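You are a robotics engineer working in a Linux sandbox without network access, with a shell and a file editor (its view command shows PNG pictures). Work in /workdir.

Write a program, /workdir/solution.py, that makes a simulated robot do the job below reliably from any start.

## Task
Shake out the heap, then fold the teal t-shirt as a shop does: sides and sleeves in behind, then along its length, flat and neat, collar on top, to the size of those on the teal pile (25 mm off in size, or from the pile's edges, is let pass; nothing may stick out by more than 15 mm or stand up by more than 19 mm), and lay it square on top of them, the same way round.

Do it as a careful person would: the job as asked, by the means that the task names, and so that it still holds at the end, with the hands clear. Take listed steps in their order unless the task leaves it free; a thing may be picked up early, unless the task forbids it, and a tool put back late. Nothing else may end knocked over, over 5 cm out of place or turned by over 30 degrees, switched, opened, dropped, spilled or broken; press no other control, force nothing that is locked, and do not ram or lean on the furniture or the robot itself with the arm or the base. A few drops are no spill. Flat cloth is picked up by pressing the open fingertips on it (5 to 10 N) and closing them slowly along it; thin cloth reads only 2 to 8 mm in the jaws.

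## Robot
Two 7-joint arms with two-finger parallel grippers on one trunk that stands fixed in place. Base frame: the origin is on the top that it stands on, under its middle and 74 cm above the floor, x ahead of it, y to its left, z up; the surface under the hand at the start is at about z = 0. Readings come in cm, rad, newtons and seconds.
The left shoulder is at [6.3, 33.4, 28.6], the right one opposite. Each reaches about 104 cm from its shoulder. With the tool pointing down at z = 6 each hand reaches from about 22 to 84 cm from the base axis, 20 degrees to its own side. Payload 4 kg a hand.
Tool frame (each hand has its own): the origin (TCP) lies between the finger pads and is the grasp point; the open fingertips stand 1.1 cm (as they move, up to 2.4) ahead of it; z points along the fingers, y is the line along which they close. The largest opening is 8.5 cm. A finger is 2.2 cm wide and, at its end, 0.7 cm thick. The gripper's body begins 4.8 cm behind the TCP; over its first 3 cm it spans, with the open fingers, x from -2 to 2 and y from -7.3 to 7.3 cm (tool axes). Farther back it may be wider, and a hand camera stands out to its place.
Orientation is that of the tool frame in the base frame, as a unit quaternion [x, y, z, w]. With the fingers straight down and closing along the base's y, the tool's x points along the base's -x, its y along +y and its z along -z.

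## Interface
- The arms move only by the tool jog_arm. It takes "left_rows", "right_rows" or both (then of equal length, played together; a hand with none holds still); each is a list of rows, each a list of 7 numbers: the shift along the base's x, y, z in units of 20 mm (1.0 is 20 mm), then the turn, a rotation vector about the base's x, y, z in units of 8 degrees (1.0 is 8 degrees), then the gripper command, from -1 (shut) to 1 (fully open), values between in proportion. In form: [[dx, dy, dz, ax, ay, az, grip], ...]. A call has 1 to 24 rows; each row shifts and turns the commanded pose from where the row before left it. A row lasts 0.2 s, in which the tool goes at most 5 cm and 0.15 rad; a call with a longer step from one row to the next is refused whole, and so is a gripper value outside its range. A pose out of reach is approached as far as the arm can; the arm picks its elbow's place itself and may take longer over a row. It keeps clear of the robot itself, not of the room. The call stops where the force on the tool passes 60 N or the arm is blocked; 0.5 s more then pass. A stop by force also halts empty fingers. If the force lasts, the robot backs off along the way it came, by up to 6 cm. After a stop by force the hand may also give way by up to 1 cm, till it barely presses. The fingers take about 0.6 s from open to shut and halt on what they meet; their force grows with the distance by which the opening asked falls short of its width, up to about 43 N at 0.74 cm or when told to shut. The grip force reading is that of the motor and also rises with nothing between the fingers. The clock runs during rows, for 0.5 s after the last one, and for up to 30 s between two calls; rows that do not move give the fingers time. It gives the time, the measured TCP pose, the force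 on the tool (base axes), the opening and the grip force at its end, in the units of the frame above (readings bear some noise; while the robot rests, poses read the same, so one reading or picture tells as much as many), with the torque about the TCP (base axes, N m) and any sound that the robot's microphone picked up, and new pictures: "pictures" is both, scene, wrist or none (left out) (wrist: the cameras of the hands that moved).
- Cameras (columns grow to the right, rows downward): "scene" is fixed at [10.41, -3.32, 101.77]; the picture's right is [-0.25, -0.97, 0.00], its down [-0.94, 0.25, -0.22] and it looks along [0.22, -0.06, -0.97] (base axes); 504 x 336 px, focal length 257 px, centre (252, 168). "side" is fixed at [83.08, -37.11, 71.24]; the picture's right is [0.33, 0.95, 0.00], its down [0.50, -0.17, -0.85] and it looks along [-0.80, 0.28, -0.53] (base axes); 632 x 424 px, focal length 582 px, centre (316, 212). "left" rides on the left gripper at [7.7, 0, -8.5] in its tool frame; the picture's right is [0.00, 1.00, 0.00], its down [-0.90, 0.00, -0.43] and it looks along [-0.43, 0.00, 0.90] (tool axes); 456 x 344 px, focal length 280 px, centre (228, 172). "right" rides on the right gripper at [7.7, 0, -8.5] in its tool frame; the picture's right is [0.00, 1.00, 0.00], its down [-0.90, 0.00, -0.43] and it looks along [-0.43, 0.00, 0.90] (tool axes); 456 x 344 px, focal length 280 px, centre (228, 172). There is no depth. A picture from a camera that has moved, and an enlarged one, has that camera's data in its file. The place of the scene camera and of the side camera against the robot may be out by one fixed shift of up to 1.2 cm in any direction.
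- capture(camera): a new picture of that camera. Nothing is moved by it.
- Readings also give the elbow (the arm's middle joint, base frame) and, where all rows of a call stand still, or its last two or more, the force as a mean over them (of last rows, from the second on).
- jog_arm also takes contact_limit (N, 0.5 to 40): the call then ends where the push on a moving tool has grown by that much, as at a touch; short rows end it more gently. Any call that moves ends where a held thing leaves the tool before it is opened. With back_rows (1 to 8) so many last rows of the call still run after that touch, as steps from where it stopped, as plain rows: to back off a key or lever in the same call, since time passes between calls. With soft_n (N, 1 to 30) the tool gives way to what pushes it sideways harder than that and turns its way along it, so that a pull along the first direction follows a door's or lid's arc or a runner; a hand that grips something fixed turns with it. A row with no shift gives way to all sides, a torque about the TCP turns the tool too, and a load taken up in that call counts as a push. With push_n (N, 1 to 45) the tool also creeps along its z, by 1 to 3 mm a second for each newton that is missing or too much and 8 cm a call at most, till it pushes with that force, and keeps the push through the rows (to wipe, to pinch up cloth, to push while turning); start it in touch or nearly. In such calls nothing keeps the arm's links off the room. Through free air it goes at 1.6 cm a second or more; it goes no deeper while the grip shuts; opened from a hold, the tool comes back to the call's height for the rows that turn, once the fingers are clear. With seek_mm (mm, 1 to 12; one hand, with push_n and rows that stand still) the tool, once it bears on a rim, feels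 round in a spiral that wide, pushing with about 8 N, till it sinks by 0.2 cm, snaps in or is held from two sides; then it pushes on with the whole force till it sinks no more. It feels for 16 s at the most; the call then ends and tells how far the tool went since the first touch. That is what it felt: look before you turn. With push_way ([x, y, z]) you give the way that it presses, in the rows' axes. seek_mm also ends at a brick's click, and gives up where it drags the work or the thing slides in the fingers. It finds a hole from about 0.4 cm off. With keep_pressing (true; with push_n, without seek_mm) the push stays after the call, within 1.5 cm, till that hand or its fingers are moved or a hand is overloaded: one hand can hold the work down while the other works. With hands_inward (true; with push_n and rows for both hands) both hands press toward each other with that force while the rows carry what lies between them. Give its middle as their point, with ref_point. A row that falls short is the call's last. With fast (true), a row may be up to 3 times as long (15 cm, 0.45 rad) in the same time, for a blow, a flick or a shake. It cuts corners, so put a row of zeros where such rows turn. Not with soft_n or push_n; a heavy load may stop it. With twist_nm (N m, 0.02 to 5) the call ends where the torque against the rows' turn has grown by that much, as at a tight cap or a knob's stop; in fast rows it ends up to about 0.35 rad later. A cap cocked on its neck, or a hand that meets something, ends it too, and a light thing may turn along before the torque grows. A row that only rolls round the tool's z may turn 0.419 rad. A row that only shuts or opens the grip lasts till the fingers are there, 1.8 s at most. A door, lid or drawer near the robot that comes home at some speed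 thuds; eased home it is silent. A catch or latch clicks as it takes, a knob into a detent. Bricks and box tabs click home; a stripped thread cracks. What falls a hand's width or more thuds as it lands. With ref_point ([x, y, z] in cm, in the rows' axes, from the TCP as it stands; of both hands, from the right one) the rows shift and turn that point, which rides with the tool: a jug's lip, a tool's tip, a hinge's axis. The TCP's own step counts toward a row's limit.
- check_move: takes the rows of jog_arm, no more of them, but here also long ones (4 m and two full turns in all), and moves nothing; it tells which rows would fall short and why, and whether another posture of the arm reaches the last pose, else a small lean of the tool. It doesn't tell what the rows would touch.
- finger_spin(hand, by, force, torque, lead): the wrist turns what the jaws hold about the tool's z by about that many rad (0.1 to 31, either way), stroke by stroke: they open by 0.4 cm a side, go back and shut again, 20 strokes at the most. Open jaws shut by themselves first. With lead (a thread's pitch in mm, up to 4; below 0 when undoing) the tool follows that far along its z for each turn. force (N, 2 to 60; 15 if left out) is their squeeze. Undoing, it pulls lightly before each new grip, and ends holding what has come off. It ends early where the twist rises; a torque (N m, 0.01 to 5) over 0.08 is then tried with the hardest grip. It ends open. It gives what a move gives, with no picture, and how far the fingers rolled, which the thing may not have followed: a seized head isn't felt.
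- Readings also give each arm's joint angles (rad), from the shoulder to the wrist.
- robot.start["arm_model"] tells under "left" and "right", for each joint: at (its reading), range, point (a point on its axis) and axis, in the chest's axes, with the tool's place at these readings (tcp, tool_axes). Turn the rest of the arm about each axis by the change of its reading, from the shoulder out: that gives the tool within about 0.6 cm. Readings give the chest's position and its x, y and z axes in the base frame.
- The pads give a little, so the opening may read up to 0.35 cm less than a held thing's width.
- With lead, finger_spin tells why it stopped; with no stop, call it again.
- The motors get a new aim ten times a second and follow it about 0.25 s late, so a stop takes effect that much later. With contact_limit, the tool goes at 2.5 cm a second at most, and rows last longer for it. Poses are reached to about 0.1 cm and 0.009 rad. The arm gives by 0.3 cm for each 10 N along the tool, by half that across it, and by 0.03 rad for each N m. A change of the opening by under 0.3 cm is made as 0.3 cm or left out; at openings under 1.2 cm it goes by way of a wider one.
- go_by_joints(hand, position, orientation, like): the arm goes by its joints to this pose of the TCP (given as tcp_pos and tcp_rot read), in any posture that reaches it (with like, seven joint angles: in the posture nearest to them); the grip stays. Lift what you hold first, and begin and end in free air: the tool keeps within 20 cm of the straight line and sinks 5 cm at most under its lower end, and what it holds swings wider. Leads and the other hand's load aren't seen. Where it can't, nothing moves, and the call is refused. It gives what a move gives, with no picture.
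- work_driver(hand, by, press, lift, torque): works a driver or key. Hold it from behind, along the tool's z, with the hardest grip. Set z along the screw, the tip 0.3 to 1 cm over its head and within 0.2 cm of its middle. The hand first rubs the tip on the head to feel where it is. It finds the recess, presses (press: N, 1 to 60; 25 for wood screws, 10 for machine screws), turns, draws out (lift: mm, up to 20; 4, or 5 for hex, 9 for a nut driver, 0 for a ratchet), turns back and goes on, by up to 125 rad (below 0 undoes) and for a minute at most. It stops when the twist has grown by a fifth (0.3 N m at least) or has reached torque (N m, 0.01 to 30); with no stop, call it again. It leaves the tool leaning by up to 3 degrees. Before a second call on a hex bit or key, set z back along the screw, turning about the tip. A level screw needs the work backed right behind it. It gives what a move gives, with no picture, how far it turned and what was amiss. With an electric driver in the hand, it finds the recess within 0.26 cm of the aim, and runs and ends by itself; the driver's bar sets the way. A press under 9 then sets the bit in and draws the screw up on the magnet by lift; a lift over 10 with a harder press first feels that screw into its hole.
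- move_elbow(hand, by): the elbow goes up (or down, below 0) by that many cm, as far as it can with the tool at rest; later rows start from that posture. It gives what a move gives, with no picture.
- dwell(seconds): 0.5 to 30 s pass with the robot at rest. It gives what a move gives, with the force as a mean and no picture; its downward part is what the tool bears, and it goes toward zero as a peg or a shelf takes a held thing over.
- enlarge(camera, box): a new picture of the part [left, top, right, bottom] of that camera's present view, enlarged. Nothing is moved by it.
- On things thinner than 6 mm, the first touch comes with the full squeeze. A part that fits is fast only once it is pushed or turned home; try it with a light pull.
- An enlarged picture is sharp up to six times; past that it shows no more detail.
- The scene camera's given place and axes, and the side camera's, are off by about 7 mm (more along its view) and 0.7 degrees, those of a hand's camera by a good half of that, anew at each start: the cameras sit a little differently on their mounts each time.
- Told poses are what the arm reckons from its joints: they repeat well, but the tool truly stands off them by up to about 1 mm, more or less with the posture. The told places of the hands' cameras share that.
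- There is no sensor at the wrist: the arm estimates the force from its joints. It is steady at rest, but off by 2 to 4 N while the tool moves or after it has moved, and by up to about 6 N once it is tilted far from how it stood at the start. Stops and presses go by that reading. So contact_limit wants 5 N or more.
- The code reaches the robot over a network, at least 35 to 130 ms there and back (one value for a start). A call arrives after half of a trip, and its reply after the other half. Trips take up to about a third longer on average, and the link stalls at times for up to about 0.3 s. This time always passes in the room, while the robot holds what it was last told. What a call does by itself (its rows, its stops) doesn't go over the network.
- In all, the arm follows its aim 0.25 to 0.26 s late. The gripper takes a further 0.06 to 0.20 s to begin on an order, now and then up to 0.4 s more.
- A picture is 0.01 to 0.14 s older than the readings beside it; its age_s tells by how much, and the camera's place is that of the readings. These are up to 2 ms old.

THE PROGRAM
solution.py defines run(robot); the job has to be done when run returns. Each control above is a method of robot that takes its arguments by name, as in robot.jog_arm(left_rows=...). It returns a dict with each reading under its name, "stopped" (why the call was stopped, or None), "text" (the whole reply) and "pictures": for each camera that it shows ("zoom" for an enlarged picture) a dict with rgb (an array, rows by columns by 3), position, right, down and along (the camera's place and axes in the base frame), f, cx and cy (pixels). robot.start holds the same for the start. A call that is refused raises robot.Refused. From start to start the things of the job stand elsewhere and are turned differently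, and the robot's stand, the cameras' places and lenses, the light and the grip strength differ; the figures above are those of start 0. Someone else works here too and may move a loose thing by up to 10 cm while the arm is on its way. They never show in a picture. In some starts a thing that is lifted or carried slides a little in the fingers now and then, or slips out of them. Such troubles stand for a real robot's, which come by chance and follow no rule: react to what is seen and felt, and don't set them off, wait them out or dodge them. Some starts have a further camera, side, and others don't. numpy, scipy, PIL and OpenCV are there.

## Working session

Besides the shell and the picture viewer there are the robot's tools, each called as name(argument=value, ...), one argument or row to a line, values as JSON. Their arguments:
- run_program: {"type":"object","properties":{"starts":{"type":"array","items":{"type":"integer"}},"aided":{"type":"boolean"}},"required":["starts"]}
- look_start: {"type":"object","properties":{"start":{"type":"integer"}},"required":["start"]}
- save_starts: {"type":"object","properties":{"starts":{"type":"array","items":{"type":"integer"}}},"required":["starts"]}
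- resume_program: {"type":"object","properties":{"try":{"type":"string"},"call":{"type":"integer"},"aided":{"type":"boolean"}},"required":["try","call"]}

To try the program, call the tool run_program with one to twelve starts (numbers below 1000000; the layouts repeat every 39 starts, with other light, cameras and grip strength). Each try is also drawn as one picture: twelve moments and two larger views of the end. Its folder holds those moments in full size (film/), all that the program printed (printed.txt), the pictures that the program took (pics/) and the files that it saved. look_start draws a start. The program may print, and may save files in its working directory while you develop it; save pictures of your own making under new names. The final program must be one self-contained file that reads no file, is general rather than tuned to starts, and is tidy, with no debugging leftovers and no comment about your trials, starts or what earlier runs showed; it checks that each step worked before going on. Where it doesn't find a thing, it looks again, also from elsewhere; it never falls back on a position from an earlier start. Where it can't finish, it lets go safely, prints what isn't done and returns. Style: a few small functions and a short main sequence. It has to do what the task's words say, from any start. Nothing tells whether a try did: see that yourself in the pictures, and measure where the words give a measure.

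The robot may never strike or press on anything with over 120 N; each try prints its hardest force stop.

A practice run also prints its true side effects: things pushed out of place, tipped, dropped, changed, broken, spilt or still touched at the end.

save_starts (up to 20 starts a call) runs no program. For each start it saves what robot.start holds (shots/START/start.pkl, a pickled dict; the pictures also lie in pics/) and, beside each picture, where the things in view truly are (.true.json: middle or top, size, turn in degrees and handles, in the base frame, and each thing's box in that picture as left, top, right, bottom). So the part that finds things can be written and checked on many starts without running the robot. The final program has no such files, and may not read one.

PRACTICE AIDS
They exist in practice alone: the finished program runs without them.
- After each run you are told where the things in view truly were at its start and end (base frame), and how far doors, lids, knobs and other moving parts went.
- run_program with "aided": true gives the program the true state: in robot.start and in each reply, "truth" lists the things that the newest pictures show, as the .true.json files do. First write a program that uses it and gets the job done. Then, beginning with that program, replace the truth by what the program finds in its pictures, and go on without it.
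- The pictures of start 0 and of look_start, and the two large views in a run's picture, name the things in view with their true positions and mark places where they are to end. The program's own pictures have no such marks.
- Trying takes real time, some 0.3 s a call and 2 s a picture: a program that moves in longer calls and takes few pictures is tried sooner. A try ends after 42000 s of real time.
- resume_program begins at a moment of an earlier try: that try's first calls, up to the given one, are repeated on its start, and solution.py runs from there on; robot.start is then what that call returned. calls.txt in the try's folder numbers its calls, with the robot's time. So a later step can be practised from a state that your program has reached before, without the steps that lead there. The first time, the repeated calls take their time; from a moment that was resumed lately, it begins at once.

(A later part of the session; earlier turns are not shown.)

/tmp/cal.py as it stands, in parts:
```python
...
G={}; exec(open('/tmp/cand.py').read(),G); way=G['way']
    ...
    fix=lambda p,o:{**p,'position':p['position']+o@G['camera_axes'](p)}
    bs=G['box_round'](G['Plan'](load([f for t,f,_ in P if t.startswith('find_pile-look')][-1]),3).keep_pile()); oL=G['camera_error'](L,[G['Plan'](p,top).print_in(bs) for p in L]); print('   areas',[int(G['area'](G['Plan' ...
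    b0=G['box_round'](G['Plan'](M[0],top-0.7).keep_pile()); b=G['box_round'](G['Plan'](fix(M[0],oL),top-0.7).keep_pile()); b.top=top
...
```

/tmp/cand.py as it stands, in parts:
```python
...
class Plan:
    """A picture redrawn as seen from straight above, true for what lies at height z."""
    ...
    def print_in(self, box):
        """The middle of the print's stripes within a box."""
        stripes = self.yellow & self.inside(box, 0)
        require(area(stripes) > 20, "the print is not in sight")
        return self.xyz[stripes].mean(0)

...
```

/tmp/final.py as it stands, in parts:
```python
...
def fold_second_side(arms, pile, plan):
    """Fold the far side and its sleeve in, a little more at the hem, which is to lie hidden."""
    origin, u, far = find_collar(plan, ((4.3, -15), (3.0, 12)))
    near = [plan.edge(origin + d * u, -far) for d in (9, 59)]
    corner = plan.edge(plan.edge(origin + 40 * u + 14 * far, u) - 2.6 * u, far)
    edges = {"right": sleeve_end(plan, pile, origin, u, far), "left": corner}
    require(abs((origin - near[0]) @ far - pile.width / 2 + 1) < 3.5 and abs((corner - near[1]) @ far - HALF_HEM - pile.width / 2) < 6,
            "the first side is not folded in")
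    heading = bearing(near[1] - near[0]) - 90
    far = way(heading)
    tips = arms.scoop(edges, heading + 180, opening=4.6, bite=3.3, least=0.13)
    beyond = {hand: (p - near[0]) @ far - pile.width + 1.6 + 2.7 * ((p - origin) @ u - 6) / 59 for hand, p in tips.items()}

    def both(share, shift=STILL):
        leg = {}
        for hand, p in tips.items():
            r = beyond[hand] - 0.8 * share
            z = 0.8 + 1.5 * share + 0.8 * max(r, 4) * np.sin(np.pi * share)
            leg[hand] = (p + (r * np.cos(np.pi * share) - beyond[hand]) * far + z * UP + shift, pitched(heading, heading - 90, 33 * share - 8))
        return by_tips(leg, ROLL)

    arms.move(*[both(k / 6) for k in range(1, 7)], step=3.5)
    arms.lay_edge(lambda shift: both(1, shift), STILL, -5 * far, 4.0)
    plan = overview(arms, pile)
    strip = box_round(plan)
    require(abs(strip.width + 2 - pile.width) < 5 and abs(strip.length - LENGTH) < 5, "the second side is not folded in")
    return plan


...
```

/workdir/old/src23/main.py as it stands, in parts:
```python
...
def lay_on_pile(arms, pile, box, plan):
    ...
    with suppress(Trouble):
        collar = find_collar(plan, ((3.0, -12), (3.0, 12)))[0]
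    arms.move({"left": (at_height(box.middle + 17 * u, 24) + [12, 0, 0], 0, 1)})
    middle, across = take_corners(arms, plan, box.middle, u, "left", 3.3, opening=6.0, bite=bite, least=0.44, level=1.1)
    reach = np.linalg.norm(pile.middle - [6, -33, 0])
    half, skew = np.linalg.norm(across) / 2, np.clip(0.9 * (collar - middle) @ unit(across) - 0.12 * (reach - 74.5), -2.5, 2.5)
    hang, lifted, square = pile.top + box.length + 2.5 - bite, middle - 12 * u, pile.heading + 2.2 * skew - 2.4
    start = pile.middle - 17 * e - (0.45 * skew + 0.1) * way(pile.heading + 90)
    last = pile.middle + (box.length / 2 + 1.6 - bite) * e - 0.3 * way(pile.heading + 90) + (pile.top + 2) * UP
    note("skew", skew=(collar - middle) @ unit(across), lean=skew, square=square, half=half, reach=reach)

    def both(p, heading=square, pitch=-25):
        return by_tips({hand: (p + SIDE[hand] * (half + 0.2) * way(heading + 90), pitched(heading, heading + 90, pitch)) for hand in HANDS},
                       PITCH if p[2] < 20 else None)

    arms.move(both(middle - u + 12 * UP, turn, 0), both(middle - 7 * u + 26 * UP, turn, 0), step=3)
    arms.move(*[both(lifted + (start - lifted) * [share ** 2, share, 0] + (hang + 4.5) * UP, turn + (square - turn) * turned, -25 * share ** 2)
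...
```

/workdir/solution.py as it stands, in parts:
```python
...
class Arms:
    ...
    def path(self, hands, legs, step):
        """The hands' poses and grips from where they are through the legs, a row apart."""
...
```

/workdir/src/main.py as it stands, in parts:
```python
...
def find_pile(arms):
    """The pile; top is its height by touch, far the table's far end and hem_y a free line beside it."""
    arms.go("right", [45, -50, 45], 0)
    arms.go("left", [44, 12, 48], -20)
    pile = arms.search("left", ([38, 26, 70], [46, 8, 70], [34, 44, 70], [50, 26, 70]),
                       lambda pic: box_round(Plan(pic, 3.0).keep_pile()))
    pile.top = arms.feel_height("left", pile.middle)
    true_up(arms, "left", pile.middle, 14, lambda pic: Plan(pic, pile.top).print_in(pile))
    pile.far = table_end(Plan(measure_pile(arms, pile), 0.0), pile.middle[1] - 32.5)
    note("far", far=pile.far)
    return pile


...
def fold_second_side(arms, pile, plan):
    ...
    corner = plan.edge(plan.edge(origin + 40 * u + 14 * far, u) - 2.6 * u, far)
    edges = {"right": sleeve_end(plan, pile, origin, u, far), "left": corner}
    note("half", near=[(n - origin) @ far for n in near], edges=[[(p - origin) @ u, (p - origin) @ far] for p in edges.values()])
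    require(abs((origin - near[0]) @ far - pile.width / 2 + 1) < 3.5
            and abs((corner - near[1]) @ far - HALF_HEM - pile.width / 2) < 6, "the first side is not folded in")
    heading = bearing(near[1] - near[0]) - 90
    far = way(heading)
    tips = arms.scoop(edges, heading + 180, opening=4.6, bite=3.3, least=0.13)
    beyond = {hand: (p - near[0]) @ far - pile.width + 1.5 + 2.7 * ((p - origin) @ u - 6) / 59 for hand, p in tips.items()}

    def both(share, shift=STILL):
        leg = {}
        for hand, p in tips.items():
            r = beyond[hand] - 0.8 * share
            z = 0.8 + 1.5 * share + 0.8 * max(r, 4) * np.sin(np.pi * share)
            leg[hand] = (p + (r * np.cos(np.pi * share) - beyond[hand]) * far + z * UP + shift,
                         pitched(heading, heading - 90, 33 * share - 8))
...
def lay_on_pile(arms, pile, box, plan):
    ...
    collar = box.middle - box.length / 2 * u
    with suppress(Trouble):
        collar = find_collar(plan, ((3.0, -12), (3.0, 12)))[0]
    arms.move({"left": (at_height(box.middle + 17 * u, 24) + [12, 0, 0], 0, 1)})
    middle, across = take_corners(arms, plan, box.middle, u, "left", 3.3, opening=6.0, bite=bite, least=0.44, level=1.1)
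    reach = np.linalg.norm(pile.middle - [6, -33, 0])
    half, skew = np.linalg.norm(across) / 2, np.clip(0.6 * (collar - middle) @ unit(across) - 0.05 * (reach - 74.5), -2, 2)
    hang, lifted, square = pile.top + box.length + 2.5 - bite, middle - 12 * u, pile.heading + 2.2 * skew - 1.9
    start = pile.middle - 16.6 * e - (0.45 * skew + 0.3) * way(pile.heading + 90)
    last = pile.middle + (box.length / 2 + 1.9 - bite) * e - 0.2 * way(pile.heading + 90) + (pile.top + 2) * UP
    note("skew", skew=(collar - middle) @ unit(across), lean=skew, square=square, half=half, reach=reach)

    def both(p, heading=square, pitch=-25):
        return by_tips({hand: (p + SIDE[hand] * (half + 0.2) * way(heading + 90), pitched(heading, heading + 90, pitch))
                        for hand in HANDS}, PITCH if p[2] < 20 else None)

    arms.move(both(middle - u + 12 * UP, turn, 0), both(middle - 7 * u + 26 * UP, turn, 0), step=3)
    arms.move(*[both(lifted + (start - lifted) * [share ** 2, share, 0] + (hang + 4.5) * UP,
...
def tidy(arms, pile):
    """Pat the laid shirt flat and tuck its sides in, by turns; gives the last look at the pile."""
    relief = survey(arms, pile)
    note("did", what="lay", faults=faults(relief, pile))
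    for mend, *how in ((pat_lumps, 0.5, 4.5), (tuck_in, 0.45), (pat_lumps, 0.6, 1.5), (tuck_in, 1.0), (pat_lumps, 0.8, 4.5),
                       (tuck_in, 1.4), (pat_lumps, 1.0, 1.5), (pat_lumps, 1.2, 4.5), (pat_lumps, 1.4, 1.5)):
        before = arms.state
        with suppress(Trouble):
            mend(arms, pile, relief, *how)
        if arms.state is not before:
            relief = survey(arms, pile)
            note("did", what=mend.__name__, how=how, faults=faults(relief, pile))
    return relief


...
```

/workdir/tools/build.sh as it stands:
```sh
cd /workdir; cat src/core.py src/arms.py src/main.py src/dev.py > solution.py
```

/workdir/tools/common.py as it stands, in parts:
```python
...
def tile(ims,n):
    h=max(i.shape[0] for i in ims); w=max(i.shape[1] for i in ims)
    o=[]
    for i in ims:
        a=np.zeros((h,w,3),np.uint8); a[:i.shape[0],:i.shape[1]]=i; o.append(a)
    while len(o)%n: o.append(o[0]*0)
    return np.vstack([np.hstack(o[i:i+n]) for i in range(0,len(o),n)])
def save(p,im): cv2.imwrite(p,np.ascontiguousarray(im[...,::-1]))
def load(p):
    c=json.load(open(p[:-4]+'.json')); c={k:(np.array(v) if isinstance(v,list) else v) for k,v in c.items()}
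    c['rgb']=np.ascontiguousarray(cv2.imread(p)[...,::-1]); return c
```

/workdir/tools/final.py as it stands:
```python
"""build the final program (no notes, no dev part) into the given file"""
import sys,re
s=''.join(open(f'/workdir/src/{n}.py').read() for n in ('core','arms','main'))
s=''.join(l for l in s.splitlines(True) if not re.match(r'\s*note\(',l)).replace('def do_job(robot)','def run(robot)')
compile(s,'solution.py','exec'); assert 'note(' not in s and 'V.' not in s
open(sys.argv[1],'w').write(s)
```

```bash
cd /workdir && cp old/solution27.py solution.py && sed -i 's/(28/(29/g; s/028_/029_/' /tmp/cal.py && python /tmp/cal.py
```

```text
42 | camera off=[0.1, 1.5, 1.6] spot=[57.6, 39.9] misfit=0.19 | camera off=[2.2, -1.3, 1.8] spot=[26.3, 6.1] misfit=0.12
   areas [52, 51, 53, 51] [36.2 28.4 -0.4]
117 | camera off=[0.2, 2.0, -13.0] spot=[45.8, 25.4] misfit=0.2 | camera off=[1.7, -3.2, -0.5] spot=[16.7, -10.8] misfit=0.05
   areas [55, 54, 55, 54] [34.5 27.3 -7.4]
132 | camera off=[-2.7, -1.1, -0.5] spot=[56.2, 35.7] misfit=0.14 | camera off=[5.6, 1.2, 0.3] spot=[25.3, 0.9] misfit=0.04
   areas [45, 43, 45, 44] [36.  28.5 -0.1]
155 | camera off=[4.7, 3.1, 4.4] spot=[58.3, 19.4] misfit=0.18 | camera off=[-1.4, 3.4, -0.5] spot=[31.7, -14.6] misfit=0.04
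   areas [48, 47, 48, 49] [36.5 28.9 -0.3]
164 | camera off=[6.0, -1.1, -11.4] spot=[58.6, 37.9] misfit=0.09 | camera off=[1.2, 2.9, 0.8] spot=[57.1, -12.8] misfit=0.04
   areas [49, 48, 50, 49] [35.4 27.6 -0.5]
259 | camera off=[0.9, 2.8, -13.6] spot=[51.7, 35.9] misfit=0.14 | camera off=[1.1, -10.2, -0.8] spot=[49.5, -13.4] misfit=0.06
   areas [55, 54, 55, 54] [34.5 27.3 -0.7]
343 | camera off=[1.6, -1.5, -1.4] spot=[50.2, 26.6] misfit=0.19 | camera off=[-3.9, -3.0, 2.0] spot=[15.7, -9.0] misfit=0.11
   areas [49, 48, 49, 48] [36.  28.2 -0.8]
364 | camera off=[1.4, 5.6, -0.5] spot=[58.4, 24.3] misfit=0.21 | camera off=[7.1, -0.9, 0.6] spot=[54.5, -28.5] misfit=0.05
   areas [53, 52, 53, 52] [35.8 28.5 -1.1]
370 | camera off=[1.4, 5.3, -3.5] spot=[50.3, 42.1] misfit=0.12 | camera off=[2.8, -2.3, 1.2] spot=[15.9, 5.2] misfit=0.08
   areas [44, 43, 44, 44] [35.6 27.7 -0.1]
377 | camera off=[1.9, 1.8, -0.1] spot=[59.5, 40.0] misfit=0.27 | camera off=[-2.7, 5.2, 0.3] spot=[25.3, 5.6] misfit=0.07
   areas [56, 55, 55, 55] [35.8 28.  -0.4]
381 | camera off=[-7.8, 1.2, -4.7] spot=[57.5, 29.7] misfit=0.15 | camera off=[2.4, -2.7, -0.4] spot=[27.4, -5.2] misfit=0.05
   areas [52, 52, 51, 50] [35.7 28.   0.2]
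388 | camera off=[6.1, -0.8, -4.3] spot=[50.9, 31.0] misfit=0.3 | camera off=[-2.6, -3.4, 0.3] spot=[21.3, -4.9] misfit=0.04
   areas [54, 51, 53, 53] [35.1 28.2  0.2]
[[ 42.     0.6    0.52  35.79  28.84   0.37   0.3   35.67  28.62   8.97   1.06   8.64   0.47   8.72   0.02   3.87]
 [117.     0.45   0.2   34.5   27.6    0.3    0.2   35.4   28.2    9.02   0.96   8.32   0.84   8.62   0.73   3.86]
 [132.     0.04  -0.45  35.7   28.5    0.2   -0.15  36.    28.5    9.05   0.99   9.09   1.61   8.91   0.82   3.9 ]
 [155.     0.98   0.89  35.85  28.81   0.68   0.43  35.7   28.52   9.31   1.23   9.3    0.83   8.94   0.95   3.9 ]
 [164.    -0.03   0.9   34.5   27.6    0.26   0.3   35.1   28.2    8.9    1.18   8.76   0.74   8.44   0.61   3.85]
 [259.     0.35   0.35  34.5   27.3    0.2    0.2   35.4   28.2    8.73   1.12   7.82   0.74   8.85   0.59   3.77]
 [343.     0.17   0.02  35.39  28.25   0.43   0.28  35.5   28.53   9.     1.01   8.61   0.42   8.92   0.86   3.77]
 [364.     0.9    0.33  35.35  28.25   0.39   0.34  35.38  28.46   8.87   0.96   8.98   1.81   8.94   1.01   3.75]
 [370.     0.89   0.36  35.4   28.24   0.28   0.03  35.62  28.35   9.01   1.29   8.78   1.28   8.95   0.9    3.81]
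 [377.     0.41   0.4   35.38  28.51   0.29   0.51  35.4   28.2    8.9    1.12   9.43   0.54   8.95   0.83   3.63]
 [381.     0.9   -0.49  35.24  28.13   0.67   0.24  35.53  28.42   9.19   1.2    8.58   1.29   8.89   1.06   3.75]
 [388.    -0.03   0.95  35.1   27.9   -0.04   0.35  35.7   28.5    8.71   1.45   8.53   0.44   8.88   0.79   3.78]]
[257.67   0.47   0.33  35.23  28.16   0.34   0.25  35.53  28.39   8.97   1.13   8.74   0.92   8.84   0.77   3.8 ]
[122.15   0.37   0.45   0.47   0.46   0.19   0.17   0.22   0.15   0.16   0.14   0.42   0.45   0.15   0.26   0.07]
```

```bash
cd /workdir && python - <<'E'
def sub(f,a,b):
    s=open(f).read(); assert s.count(a)==1,(f,a,s.count(a)); open(f,'w').write(s.replace(a,b))
sub('src/main.py','Plan(pic, pile.top).print_in(pile)','Plan(pic, pile.top - 0.4).print_in(pile)')
sub('src/main.py','- pile.width + 1.5 + 2.7','- pile.width + 1.6 + 2.7')
sub('src/main.py','pile.middle - 16.6 * e','pile.middle - 16.9 * e')
sub('src/main.py','box.length / 2 + 1.9 - bite','box.length / 2 + 1.6 - bite')
sub('src/main.py','''(tuck_in, 1.4), (pat_lumps, 1.0, 1.5), (pat_lumps, 1.2, 4.5), (pat_lumps, 1.4, 1.5)):''','''(tuck_in, 1.4), (pat_lumps, 1.0, 1.5), (pat_lumps, 1.2, 4.5),
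                       (tuck_in, 1.9), (pat_lumps, 1.4, 1.5), (pat_lumps, 1.4, 4.5), (pat_lumps, 1.5, 1.5)):''')
sub('/tmp/cal.py',"[G['Plan'](p,top).print_in(bs)","[G['Plan'](p,top-0.4).print_in(bs)")
E
python tools/final.py /tmp/cand.py && python /tmp/cal.py | tail -2 && (python tools/fakec.py $(seq 0 19) > /tmp/f1.txt 2>&1 & python tools/fakec.py $(seq 20 38) > /tmp/f2.txt 2>&1; wait); cat /tmp/f1.txt /tmp/f2.txt | grep -v "^Not done: the \(length\|width\)" | grep -B1 -v "^start"; grep -c lay_on_pile$ /tmp/f1.txt /tmp/f2.txt; diff old/solution27.py /tmp/cand.py; awk 'length>128' /tmp/cand.py; python -m pyflakes /tmp/cand.py 2>&1 | head
```

```text
[257.67   0.47   0.33  35.23  28.16   0.33   0.26  35.25  28.23   8.9    1.1    8.74   0.92   8.84   0.77   3.8 ]
[122.15   0.37   0.45   0.47   0.46   0.21   0.15   0.21   0.2    0.18   0.14   0.42   0.45   0.15   0.26   0.07]
start 0 time 469 lay_on_pile
    ('lay_on_pile', 'q2 left') (-0.4, [20.0, 34.0, 48.0])
--
start 12 time 473 lay_on_pile
    ('lay_on_pile', 'q2 left') (-0.28, [23.0, 39.0, 48.0])
--
start 15 time 471 lay_on_pile
    ('fold_length/take_corners/scoop', 'arms') (2.91, [[19.0, 9.0, 9.0], [38.0, 9.0, 9.0], 40, 39])
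--
start 21 time 468 lay_on_pile
    ('lay_on_pile', 'q2 left') (-0.29, [23.0, 31.0, 48.0])
start 22 time 500 lay_on_pile
    ('fold_second_side/lay_edge', 'pole left') (2.92, [25.0, -7.0, 4.0])
    ('lay_on_pile', 'q2 left') (-0.28, [24.0, 29.0, 48.0])
--
start 26 time 476 lay_on_pile
    ('lay_on_pile', 'arms') (2.86, [[62.0, 49.0, 16.0], [59.0, 29.0, 15.0], 16, 29])
start 27 time 469 lay_on_pile
    ('lay_on_pile', 'q2 left') (-0.27, [24.0, 29.0, 48.0])
--
start 31 time 470 lay_on_pile
    ('lay_on_pile', 'q2 left') (-0.26, [24.0, 34.0, 48.0])
/tmp/f1.txt:20
/tmp/f2.txt:19
159a160,175
> def camera_axes(pic):
>     return np.array([pic["right"], pic["down"], pic["along"]])
> 
> 
> def camera_error(pics, spots):
>     """The shift of a camera along its own axes that brings together the places at which it saw one spot."""
>     rows, places = [0.05 * np.eye(3, 5)], [STILL]
>     for pic, spot in zip(pics, spots):
>         axes, ray = camera_axes(pic), spot - pic["position"]
>         rows.append(np.c_[(np.outer(ray / ray[2], axes[:, 2]) - axes.T)[:2], np.eye(2)])
>         places.append(spot[:2])
>     fit, misfit = np.linalg.lstsq(np.concatenate(rows), np.concatenate(places), rcond=None)[:2]
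>     require(misfit[0] < 0.8 and abs(fit[:3]).max() < 2.5, "the spot has moved")
>     return fit[:3]
> 
> 
218a235,243
>     def middle(self):
>         return self.xyz[self.cloth].mean(0)
> 
>     def print_in(self, box):
>         """The middle of the print's stripes within a box."""
>         stripes = self.yellow & self.inside(box, 0)
>         require(area(stripes) > 20, "the print is not in sight")
>         return self.xyz[stripes].mean(0)
> 
371a397
>         self.camera_off = {hand: STILL for hand in HANDS}
461c487,488
<         return self.robot.capture(camera=hand)["pictures"][hand]
---
>         pic = self.robot.capture(camera=hand)["pictures"][hand]
>         return {**pic, "position": pic["position"] + self.camera_off[hand] @ camera_axes(pic)}
552a580,590
> def true_up(arms, hand, middle, spread, find):
>     """Learn how far a hand's camera sits off its told place, by finding one spot with the camera turned and shifted."""
>     eye, pics = np.array([np.clip(middle[0], 36, 48), middle[1], 56]), []
>     outward = bearing(eye - [6, 33 * SIDE[hand], 0])
>     with suppress(Trouble):
>         for side, turn in ((1, -45), (1, 45), (-1, 45), (-1, -45)):
>             shift, top = side * spread * way(outward + turn + 90), way(outward + turn)
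>             pics.append(arms.look(hand, eye + shift, at_height(middle) + shift - 5 * top, top))
>         arms.camera_off[hand] = arms.camera_off[hand] + camera_error(pics, [find(pic) for pic in pics])
> 
> 
574a613
>     true_up(arms, "left", pile.middle, 14, lambda pic: Plan(pic, pile.top - 0.4).print_in(pile))
593a633,638
> def find_heap(arms, pile):
>     middle = overview(arms, pile).middle()
>     true_up(arms, "right", middle, 0, lambda pic: see_shirt(pic, pile, 2.0).middle())
>     return middle
> 
> 
598c643
<     middle, rim = plan.xyz[plan.cloth].mean(0), plan.rim()
---
>     middle, rim = plan.middle(), plan.rim()
624,627c669,671
< def take_tip(arms, pile, leftward):
<     """Take the shirt on the table by a tip with the right hand."""
<     plan = overview(arms, pile)
<     p, heading = find_tip(arms, pile, plan.xyz[plan.cloth].mean(0), leftward)
---
> def take_tip(arms, pile, middle, leftward=0):
>     """Take the shirt that lies round middle by a tip with the right hand."""
>     p, heading = find_tip(arms, pile, middle, leftward)
770c814
<     beyond = {hand: (p - near[0]) @ far - pile.width + 1.5 + 2.7 * ((p - origin) @ u - 6) / 59 for hand, p in tips.items()}
---
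>     beyond = {hand: (p - near[0]) @ far - pile.width + 1.6 + 2.7 * ((p - origin) @ u - 6) / 59 for hand, p in tips.items()}
858,859c902,903
<     start = pile.middle - 16.6 * e - (0.45 * skew + 0.3) * way(pile.heading + 90)
<     last = pile.middle + (box.length / 2 + 1.9 - bite) * e - 0.2 * way(pile.heading + 90) + (pile.top + 2) * UP
---
>     start = pile.middle - 16.9 * e - (0.45 * skew + 0.3) * way(pile.heading + 90)
>     last = pile.middle + (box.length / 2 + 1.6 - bite) * e - 0.2 * way(pile.heading + 90) + (pile.top + 2) * UP
915c959,960
<                        (tuck_in, 1.4), (pat_lumps, 1.0, 1.5), (pat_lumps, 1.2, 4.5), (pat_lumps, 1.4, 1.5)):
---
>                        (tuck_in, 1.4), (pat_lumps, 1.0, 1.5), (pat_lumps, 1.2, 4.5),
>                        (tuck_in, 1.9), (pat_lumps, 1.4, 1.5), (pat_lumps, 1.4, 4.5), (pat_lumps, 1.5, 1.5)):
965c1010
<         return take_tip(arms, pile, leftward)
---
>         return take_tip(arms, pile, overview(arms, pile).middle(), leftward)
984c1029
<                 take_tip(arms, pile, 0)
---
>                 take_tip(arms, pile, find_heap(arms, pile))
python3.13: No module named pyflakes
```

```bash
cd /workdir && python tools/final.py solution.py && md5sum solution.py && mkdir -p old/src30 && cp src/{core,arms,main}.py old/src30/ && cp solution.py old/solution30.py
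```

```text
451251df9c3f31686f8684e5b7e2d37d  solution.py
```

run_program(
  starts=[391,394,397,398,399,401,405,406,410,414,415,419],
)

```text
start 391: the program ran to its end; ended at 568 s after 230 calls; force stops 0; side effects: none; picture: runs/030_start391/film.png
truly, at the start (base frame, cm): teal t-shirt middle [26.4, -3.8, 4.4], its own corners (two of the hem, then the upper outer ends) [[35.8, -2.7, 0.4], [25.4, -5.8, 0.2], [34.0, 9.3, 1.2], [33.4, -9.6, 0.1]], the middle of its top edge [15.2, -1.0, 0.4], 12% lying open; folded teal t-shirt middle [50.3, 30.3, 2.9], turned 89.0 degrees; folded teal t-shirt middle [48.6, 31.2, 0.9], turned 86.0 degrees
truly, at the end (base frame, cm): teal t-shirt middle [53.4, 30.5, 5.0], its own corners (two of the hem, then the upper outer ends) [[42.3, 26.3, 4.1], [42.2, 41.3, 4.8], [45.5, 28.5, 4.5], [42.7, 34.8, 5.4]], the middle of its top edge [33.6, 31.7, 4.1], 30% lying open
The shirt lies folded on the pile.

start 394: the program ran to its end; ended at 503 s after 210 calls; force stops 0; side effects: none; picture: runs/030_start394/film.png
truly, at the start (base frame, cm): teal t-shirt middle [29.0, -6.5, 4.4], its own corners (two of the hem, then the upper outer ends) [[38.2, -8.4, 0.4], [27.4, -8.0, 0.2], [40.3, 3.6, 1.2], [33.8, -14.2, 0.1]], the middle of its top edge [19.3, -0.3, 0.4], 12% lying open; folded teal t-shirt middle [46.4, 29.7, 2.9], turned 90.0 degrees; folded teal t-shirt middle [44.6, 30.4, 0.9], turned 88.0 degrees
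truly, at the end (base frame, cm): teal t-shirt middle [48.2, 30.0, 5.0], its own corners (two of the hem, then the upper outer ends) [[35.9, 21.3, 4.1], [36.7, 40.4, 4.5], [40.3, 28.7, 4.5], [38.6, 32.6, 4.7]], the middle of its top edge [29.4, 29.8, 4.1], 30% lying open
The shirt lies folded on the pile.

start 397: the program ran to its end; ended at 170 s after 91 calls; force stops 0; side effects: none; picture: runs/030_start397/film.png
truly, at the start (base frame, cm): teal t-shirt middle [21.0, -4.1, 4.4], its own corners (two of the hem, then the upper outer ends) [[30.4, -3.1, 0.4], [19.9, -6.0, 0.2], [28.8, 8.9, 1.2], [27.9, -10.0, 0.1]], the middle of its top edge [9.8, -1.0, 0.4], 12% lying open; folded teal t-shirt middle [44.4, 30.3, 2.9], turned 96.0 degrees; folded teal t-shirt middle [42.8, 30.3, 0.9], turned 93.0 degrees
truly, at the end (base frame, cm): teal t-shirt middle [21.0, -4.1, 4.4], its own corners (two of the hem, then the upper outer ends) [[30.4, -3.1, 0.4], [19.9, -6.0, 0.2], [28.8, 8.9, 1.2], [27.9, -10.0, 0.1]], the middle of its top edge [9.8, -1.0, 0.4], 12% lying open
Not done: the shirt is not in sight

start 398: the program ran to its end; ended at 517 s after 209 calls; force stops 0; side effects: none; picture: runs/030_start398/film.png
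truly, at the start (base frame, cm): teal t-shirt middle [57.8, -12.2, 4.4], its own corners (two of the hem, then the upper outer ends) [[57.0, -2.8, 0.3], [59.6, -13.2, 0.2], [45.2, -4.2, 1.2], [63.7, -5.3, 0.1]], the middle of its top edge [54.6, -23.1, 0.5], 12% lying open
truly, at the end (base frame, cm): teal t-shirt middle [51.8, 36.9, 5.1], its own corners (two of the hem, then the upper outer ends) [[38.4, 29.9, 4.1], [40.2, 46.7, 4.3], [44.0, 34.8, 4.6], [41.6, 39.6, 5.3]], the middle of its top edge [33.3, 36.8, 4.1], 29% lying open
The shirt lies folded on the pile.

start 399: the program ran to its end; ended at 525 s after 212 calls; force stops 0; side effects: none; picture: runs/030_start399/film.png
truly, at the start (base frame, cm): teal t-shirt middle [24.8, -9.6, 4.4], its own corners (two of the hem, then the upper outer ends) [[34.3, -9.9, 0.4], [23.6, -11.4, 0.2], [34.4, 2.2, 1.2], [30.9, -16.4, 0.1]], the middle of its top edge [14.2, -5.2, 0.4], 12% lying open; folded teal t-shirt middle [44.9, 25.1, 2.9], turned 96.0 degrees; folded teal t-shirt middle [43.2, 25.1, 0.9], turned 93.0 degrees
truly, at the end (base frame, cm): teal t-shirt middle [47.5, 25.0, 5.1], its own corners (two of the hem, then the upper outer ends) [[35.2, 17.8, 4.2], [34.7, 33.0, 4.1], [38.6, 22.8, 5.2], [37.2, 26.3, 5.2]], the middle of its top edge [28.8, 22.7, 4.1], 30% lying open
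The shirt lies folded on the pile.

start 401: the program ran to its end; ended at 456 s after 198 calls; force stops 0; side effects: none; picture: runs/030_start401/film.png
truly, at the start (base frame, cm): teal t-shirt middle [57.7, -27.2, 4.4], its own corners (two of the hem, then the upper outer ends) [[57.0, -17.8, 0.3], [59.6, -28.2, 0.2], [45.2, -19.2, 1.2], [63.7, -20.3, 0.1]], the middle of its top edge [54.6, -38.1, 0.5], 12% lying open; folded teal t-shirt middle [50.7, 22.2, 2.9], turned 96.0 degrees; folded teal t-shirt middle [49.0, 22.2, 0.9], turned 93.0 degrees
truly, at the end (base frame, cm): teal t-shirt middle [52.8, 23.0, 5.0], its own corners (two of the hem, then the upper outer ends) [[42.4, 16.7, 4.1], [40.2, 32.9, 4.4], [42.4, 22.3, 4.6], [42.8, 26.3, 5.9]], the middle of its top edge [33.4, 20.3, 4.1], 31% lying open
The shirt lies folded on the pile.

start 405: the program ran to its end; ended at 472 s after 199 calls; force stops 0; side effects: none; picture: runs/030_start405/film.png
truly, at the start (base frame, cm): teal t-shirt middle [26.1, 0.1, 4.4], its own corners (two of the hem, then the upper outer ends) [[35.4, 1.9, 0.4], [25.3, -1.9, 0.2], [32.9, 13.7, 1.2], [33.6, -5.2, 0.1]], the middle of its top edge [14.8, 2.2, 0.4], 12% lying open; folded teal t-shirt middle [47.2, 34.5, 2.9], turned 91.0 degrees; folded teal t-shirt middle [45.4, 35.1, 0.9], turned 89.0 degrees
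truly, at the end (base frame, cm): teal t-shirt middle [49.2, 34.8, 5.1], its own corners (two of the hem, then the upper outer ends) [[37.2, 28.9, 4.1], [36.5, 42.8, 4.1], [39.5, 30.0, 4.7], [39.9, 38.5, 5.6]], the middle of its top edge [30.9, 34.4, 4.1], 29% lying open
The shirt lies folded on the pile.

start 406: the program ran to its end; ended at 547 s after 233 calls; force stops 0; side effects: none; picture: runs/030_start406/film.png
truly, at the start (base frame, cm): teal t-shirt middle [31.6, -6.3, 4.4], its own corners (two of the hem, then the upper outer ends) [[41.0, -6.3, 0.3], [30.3, -8.2, 0.2], [40.5, 5.9, 1.2], [37.9, -12.8, 0.1]], the middle of its top edge [20.8, -2.3, 0.4], 12% lying open; folded teal t-shirt middle [52.2, 29.5, 2.9], turned 91.0 degrees; folded teal t-shirt middle [50.4, 30.1, 0.9], turned 89.0 degrees
truly, at the end (base frame, cm): teal t-shirt middle [55.4, 29.2, 5.2], its own corners (two of the hem, then the upper outer ends) [[44.8, 23.4, 4.1], [46.1, 39.0, 4.1], [48.0, 25.8, 4.3], [45.6, 35.0, 5.9]], the middle of its top edge [35.2, 28.0, 4.1], 29% lying open
The shirt lies folded on the pile.

start 410: the program ran to its end; ended at 508 s after 215 calls; force stops 0; side effects: none; picture: runs/030_start410/film.png
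truly, at the start (base frame, cm): teal t-shirt middle [21.6, -11.3, 4.4], its own corners (two of the hem, then the upper outer ends) [[30.8, -13.4, 0.4], [20.0, -12.8, 0.2], [33.2, -1.5, 1.2], [26.3, -19.1, 0.1]], the middle of its top edge [12.1, -4.9, 0.4], 12% lying open; folded teal t-shirt middle [46.5, 25.2, 2.9], turned 91.0 degrees; folded teal t-shirt middle [44.7, 25.9, 0.9], turned 89.0 degrees
truly, at the end (base frame, cm): teal t-shirt middle [48.7, 25.3, 5.0], its own corners (two of the hem, then the upper outer ends) [[36.9, 18.5, 4.1], [37.0, 35.1, 4.5], [39.5, 24.4, 5.2], [37.6, 26.8, 4.4]], the middle of its top edge [29.2, 24.6, 4.1], 31% lying open
The shirt lies folded on the pile.

start 414: the program ran to its end; ended at 570 s after 233 calls; force stops 0; side effects: none; picture: runs/030_start414/film.png
truly, at the start (base frame, cm): teal t-shirt middle [26.8, -11.7, 4.4], its own corners (two of the hem, then the upper outer ends) [[36.2, -11.0, 0.4], [25.7, -13.6, 0.2], [35.0, 1.1, 1.2], [33.6, -17.8, 0.1]], the middle of its top edge [15.8, -8.3, 0.4], 12% lying open; folded teal t-shirt middle [44.6, 23.8, 2.9], turned 87.0 degrees; folded teal t-shirt middle [43.0, 25.1, 0.9], turned 84.0 degrees
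truly, at the end (base frame, cm): teal t-shirt middle [48.4, 24.3, 5.0], its own corners (two of the hem, then the upper outer ends) [[33.5, 18.0, 4.1], [38.9, 33.4, 4.1], [39.4, 26.3, 4.3], [38.7, 28.8, 4.5]], the middle of its top edge [30.0, 26.4, 4.1], 29% lying open
The shirt lies folded on the pile.

start 415: the program ran to its end; ended at 499 s after 205 calls; force stops 0; side effects: none; picture: runs/030_start415/film.png
truly, at the start (base frame, cm): teal t-shirt middle [48.2, -13.9, 4.4], its own corners (two of the hem, then the upper outer ends) [[49.0, -23.2, 0.3], [46.4, -12.8, 0.2], [60.7, -21.9, 1.2], [42.3, -20.7, 0.1]], the middle of its top edge [51.4, -2.9, 0.5], 12% lying open; folded teal t-shirt middle [43.0, 34.9, 2.9], turned 90.0 degrees; folded teal t-shirt middle [41.3, 35.8, 0.9], turned 87.0 degrees
truly, at the end (base frame, cm): teal t-shirt middle [45.5, 35.2, 5.0], its own corners (two of the hem, then the upper outer ends) [[33.3, 29.3, 4.1], [32.5, 46.1, 4.3], [38.1, 32.8, 4.4], [36.9, 38.0, 5.6]], the middle of its top edge [26.9, 35.3, 4.1], 29% lying open
The shirt lies folded on the pile.

start 419: the program ran to its end; ended at 520 s after 224 calls; force stops 0; side effects: none; picture: runs/030_start419/film.png
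truly, at the start (base frame, cm): teal t-shirt middle [28.7, -11.4, 4.4], its own corners (two of the hem, then the upper outer ends) [[37.9, -13.7, 0.4], [27.1, -12.9, 0.2], [40.5, -1.9, 1.2], [33.2, -19.3, 0.1]], the middle of its top edge [19.3, -4.8, 0.4], 12% lying open; folded teal t-shirt middle [45.2, 25.1, 2.9], turned 95.0 degrees; folded teal t-shirt middle [43.5, 25.2, 0.9], turned 92.0 degrees
truly, at the end (base frame, cm): teal t-shirt middle [46.1, 25.1, 5.0], its own corners (two of the hem, then the upper outer ends) [[37.0, 14.8, 4.1], [35.1, 35.9, 4.2], [36.6, 24.1, 4.6], [35.0, 24.9, 4.3]], the middle of its top edge [27.0, 25.4, 4.1], 30% lying open
The shirt lies folded on the pile.
```

```bash
cd /workdir && md5sum solution.py && ls runs/030_start397/pics/*.png | xargs -n1 basename | tr '\n' ' ' && cat > /tmp/v.py <<'E'
import sys; sys.path.insert(0,'/workdir/tools')
from rp import *
G={}; exec(open('/workdir/solution.py').read(),G)
R=sorted(glob.glob('runs/030_start397/pics/*_right.png'))[:4]; L=sorted(glob.glob('runs/030_start397/pics/*_left.png'))[:3]
ims=[]
for f in R+L+['runs/030_start397/pics/000_scene.png']:
    p=load(f); c,y,_=G['colours'](p); im=p['rgb'].copy(); im[y]=(255,0,255)
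    cs,_=cv2.findContours(np.uint8(c),cv2.RETR_LIST,cv2.CHAIN_APPROX_NONE); cv2.drawContours(im,cs,-1,(255,0,0),1); ims.append(cv2.resize(im,(456,344)))
    print(f,c.mean().round(3),np.median(p['rgb'][120:200,150:300].reshape(-1,3),0))
save('view/a.png',tile(ims,4))
E
python /tmp/v.py
```

```text
451251df9c3f31686f8684e5b7e2d37d  solution.py
000_left.png 000_right.png 000_scene.png 000_side.png 006_left.png 013_left.png 016_left.png 018_left.png 021_left.png 023_left.png 025_left.png 028_left.png 033_right.png 035_right.png 038_right.png 048_left.png 051_left.png 056_right.png 058_right.png 062_right.png 072_left.png 074_left.png 080_right.png 082_right.png 084_right.png 095_left.png 097_left.png 102_right.png 104_right.png 108_right.png runs/030_start397/pics/000_right.png 0.002 [193. 153. 118.]
runs/030_start397/pics/033_right.png 0.059 [184. 146. 112.]
runs/030_start397/pics/035_right.png 0.024 [207. 165. 128.]
runs/030_start397/pics/038_right.png 0.09 [172. 136. 104.]
runs/030_start397/pics/000_left.png 0.272 [149. 146. 122.]
runs/030_start397/pics/006_left.png 0.15 [ 57. 116. 111.]
runs/030_start397/pics/013_left.png 0.171 [123. 126. 104.]
runs/030_start397/pics/000_scene.png 0.097 [140. 140. 122.]
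```

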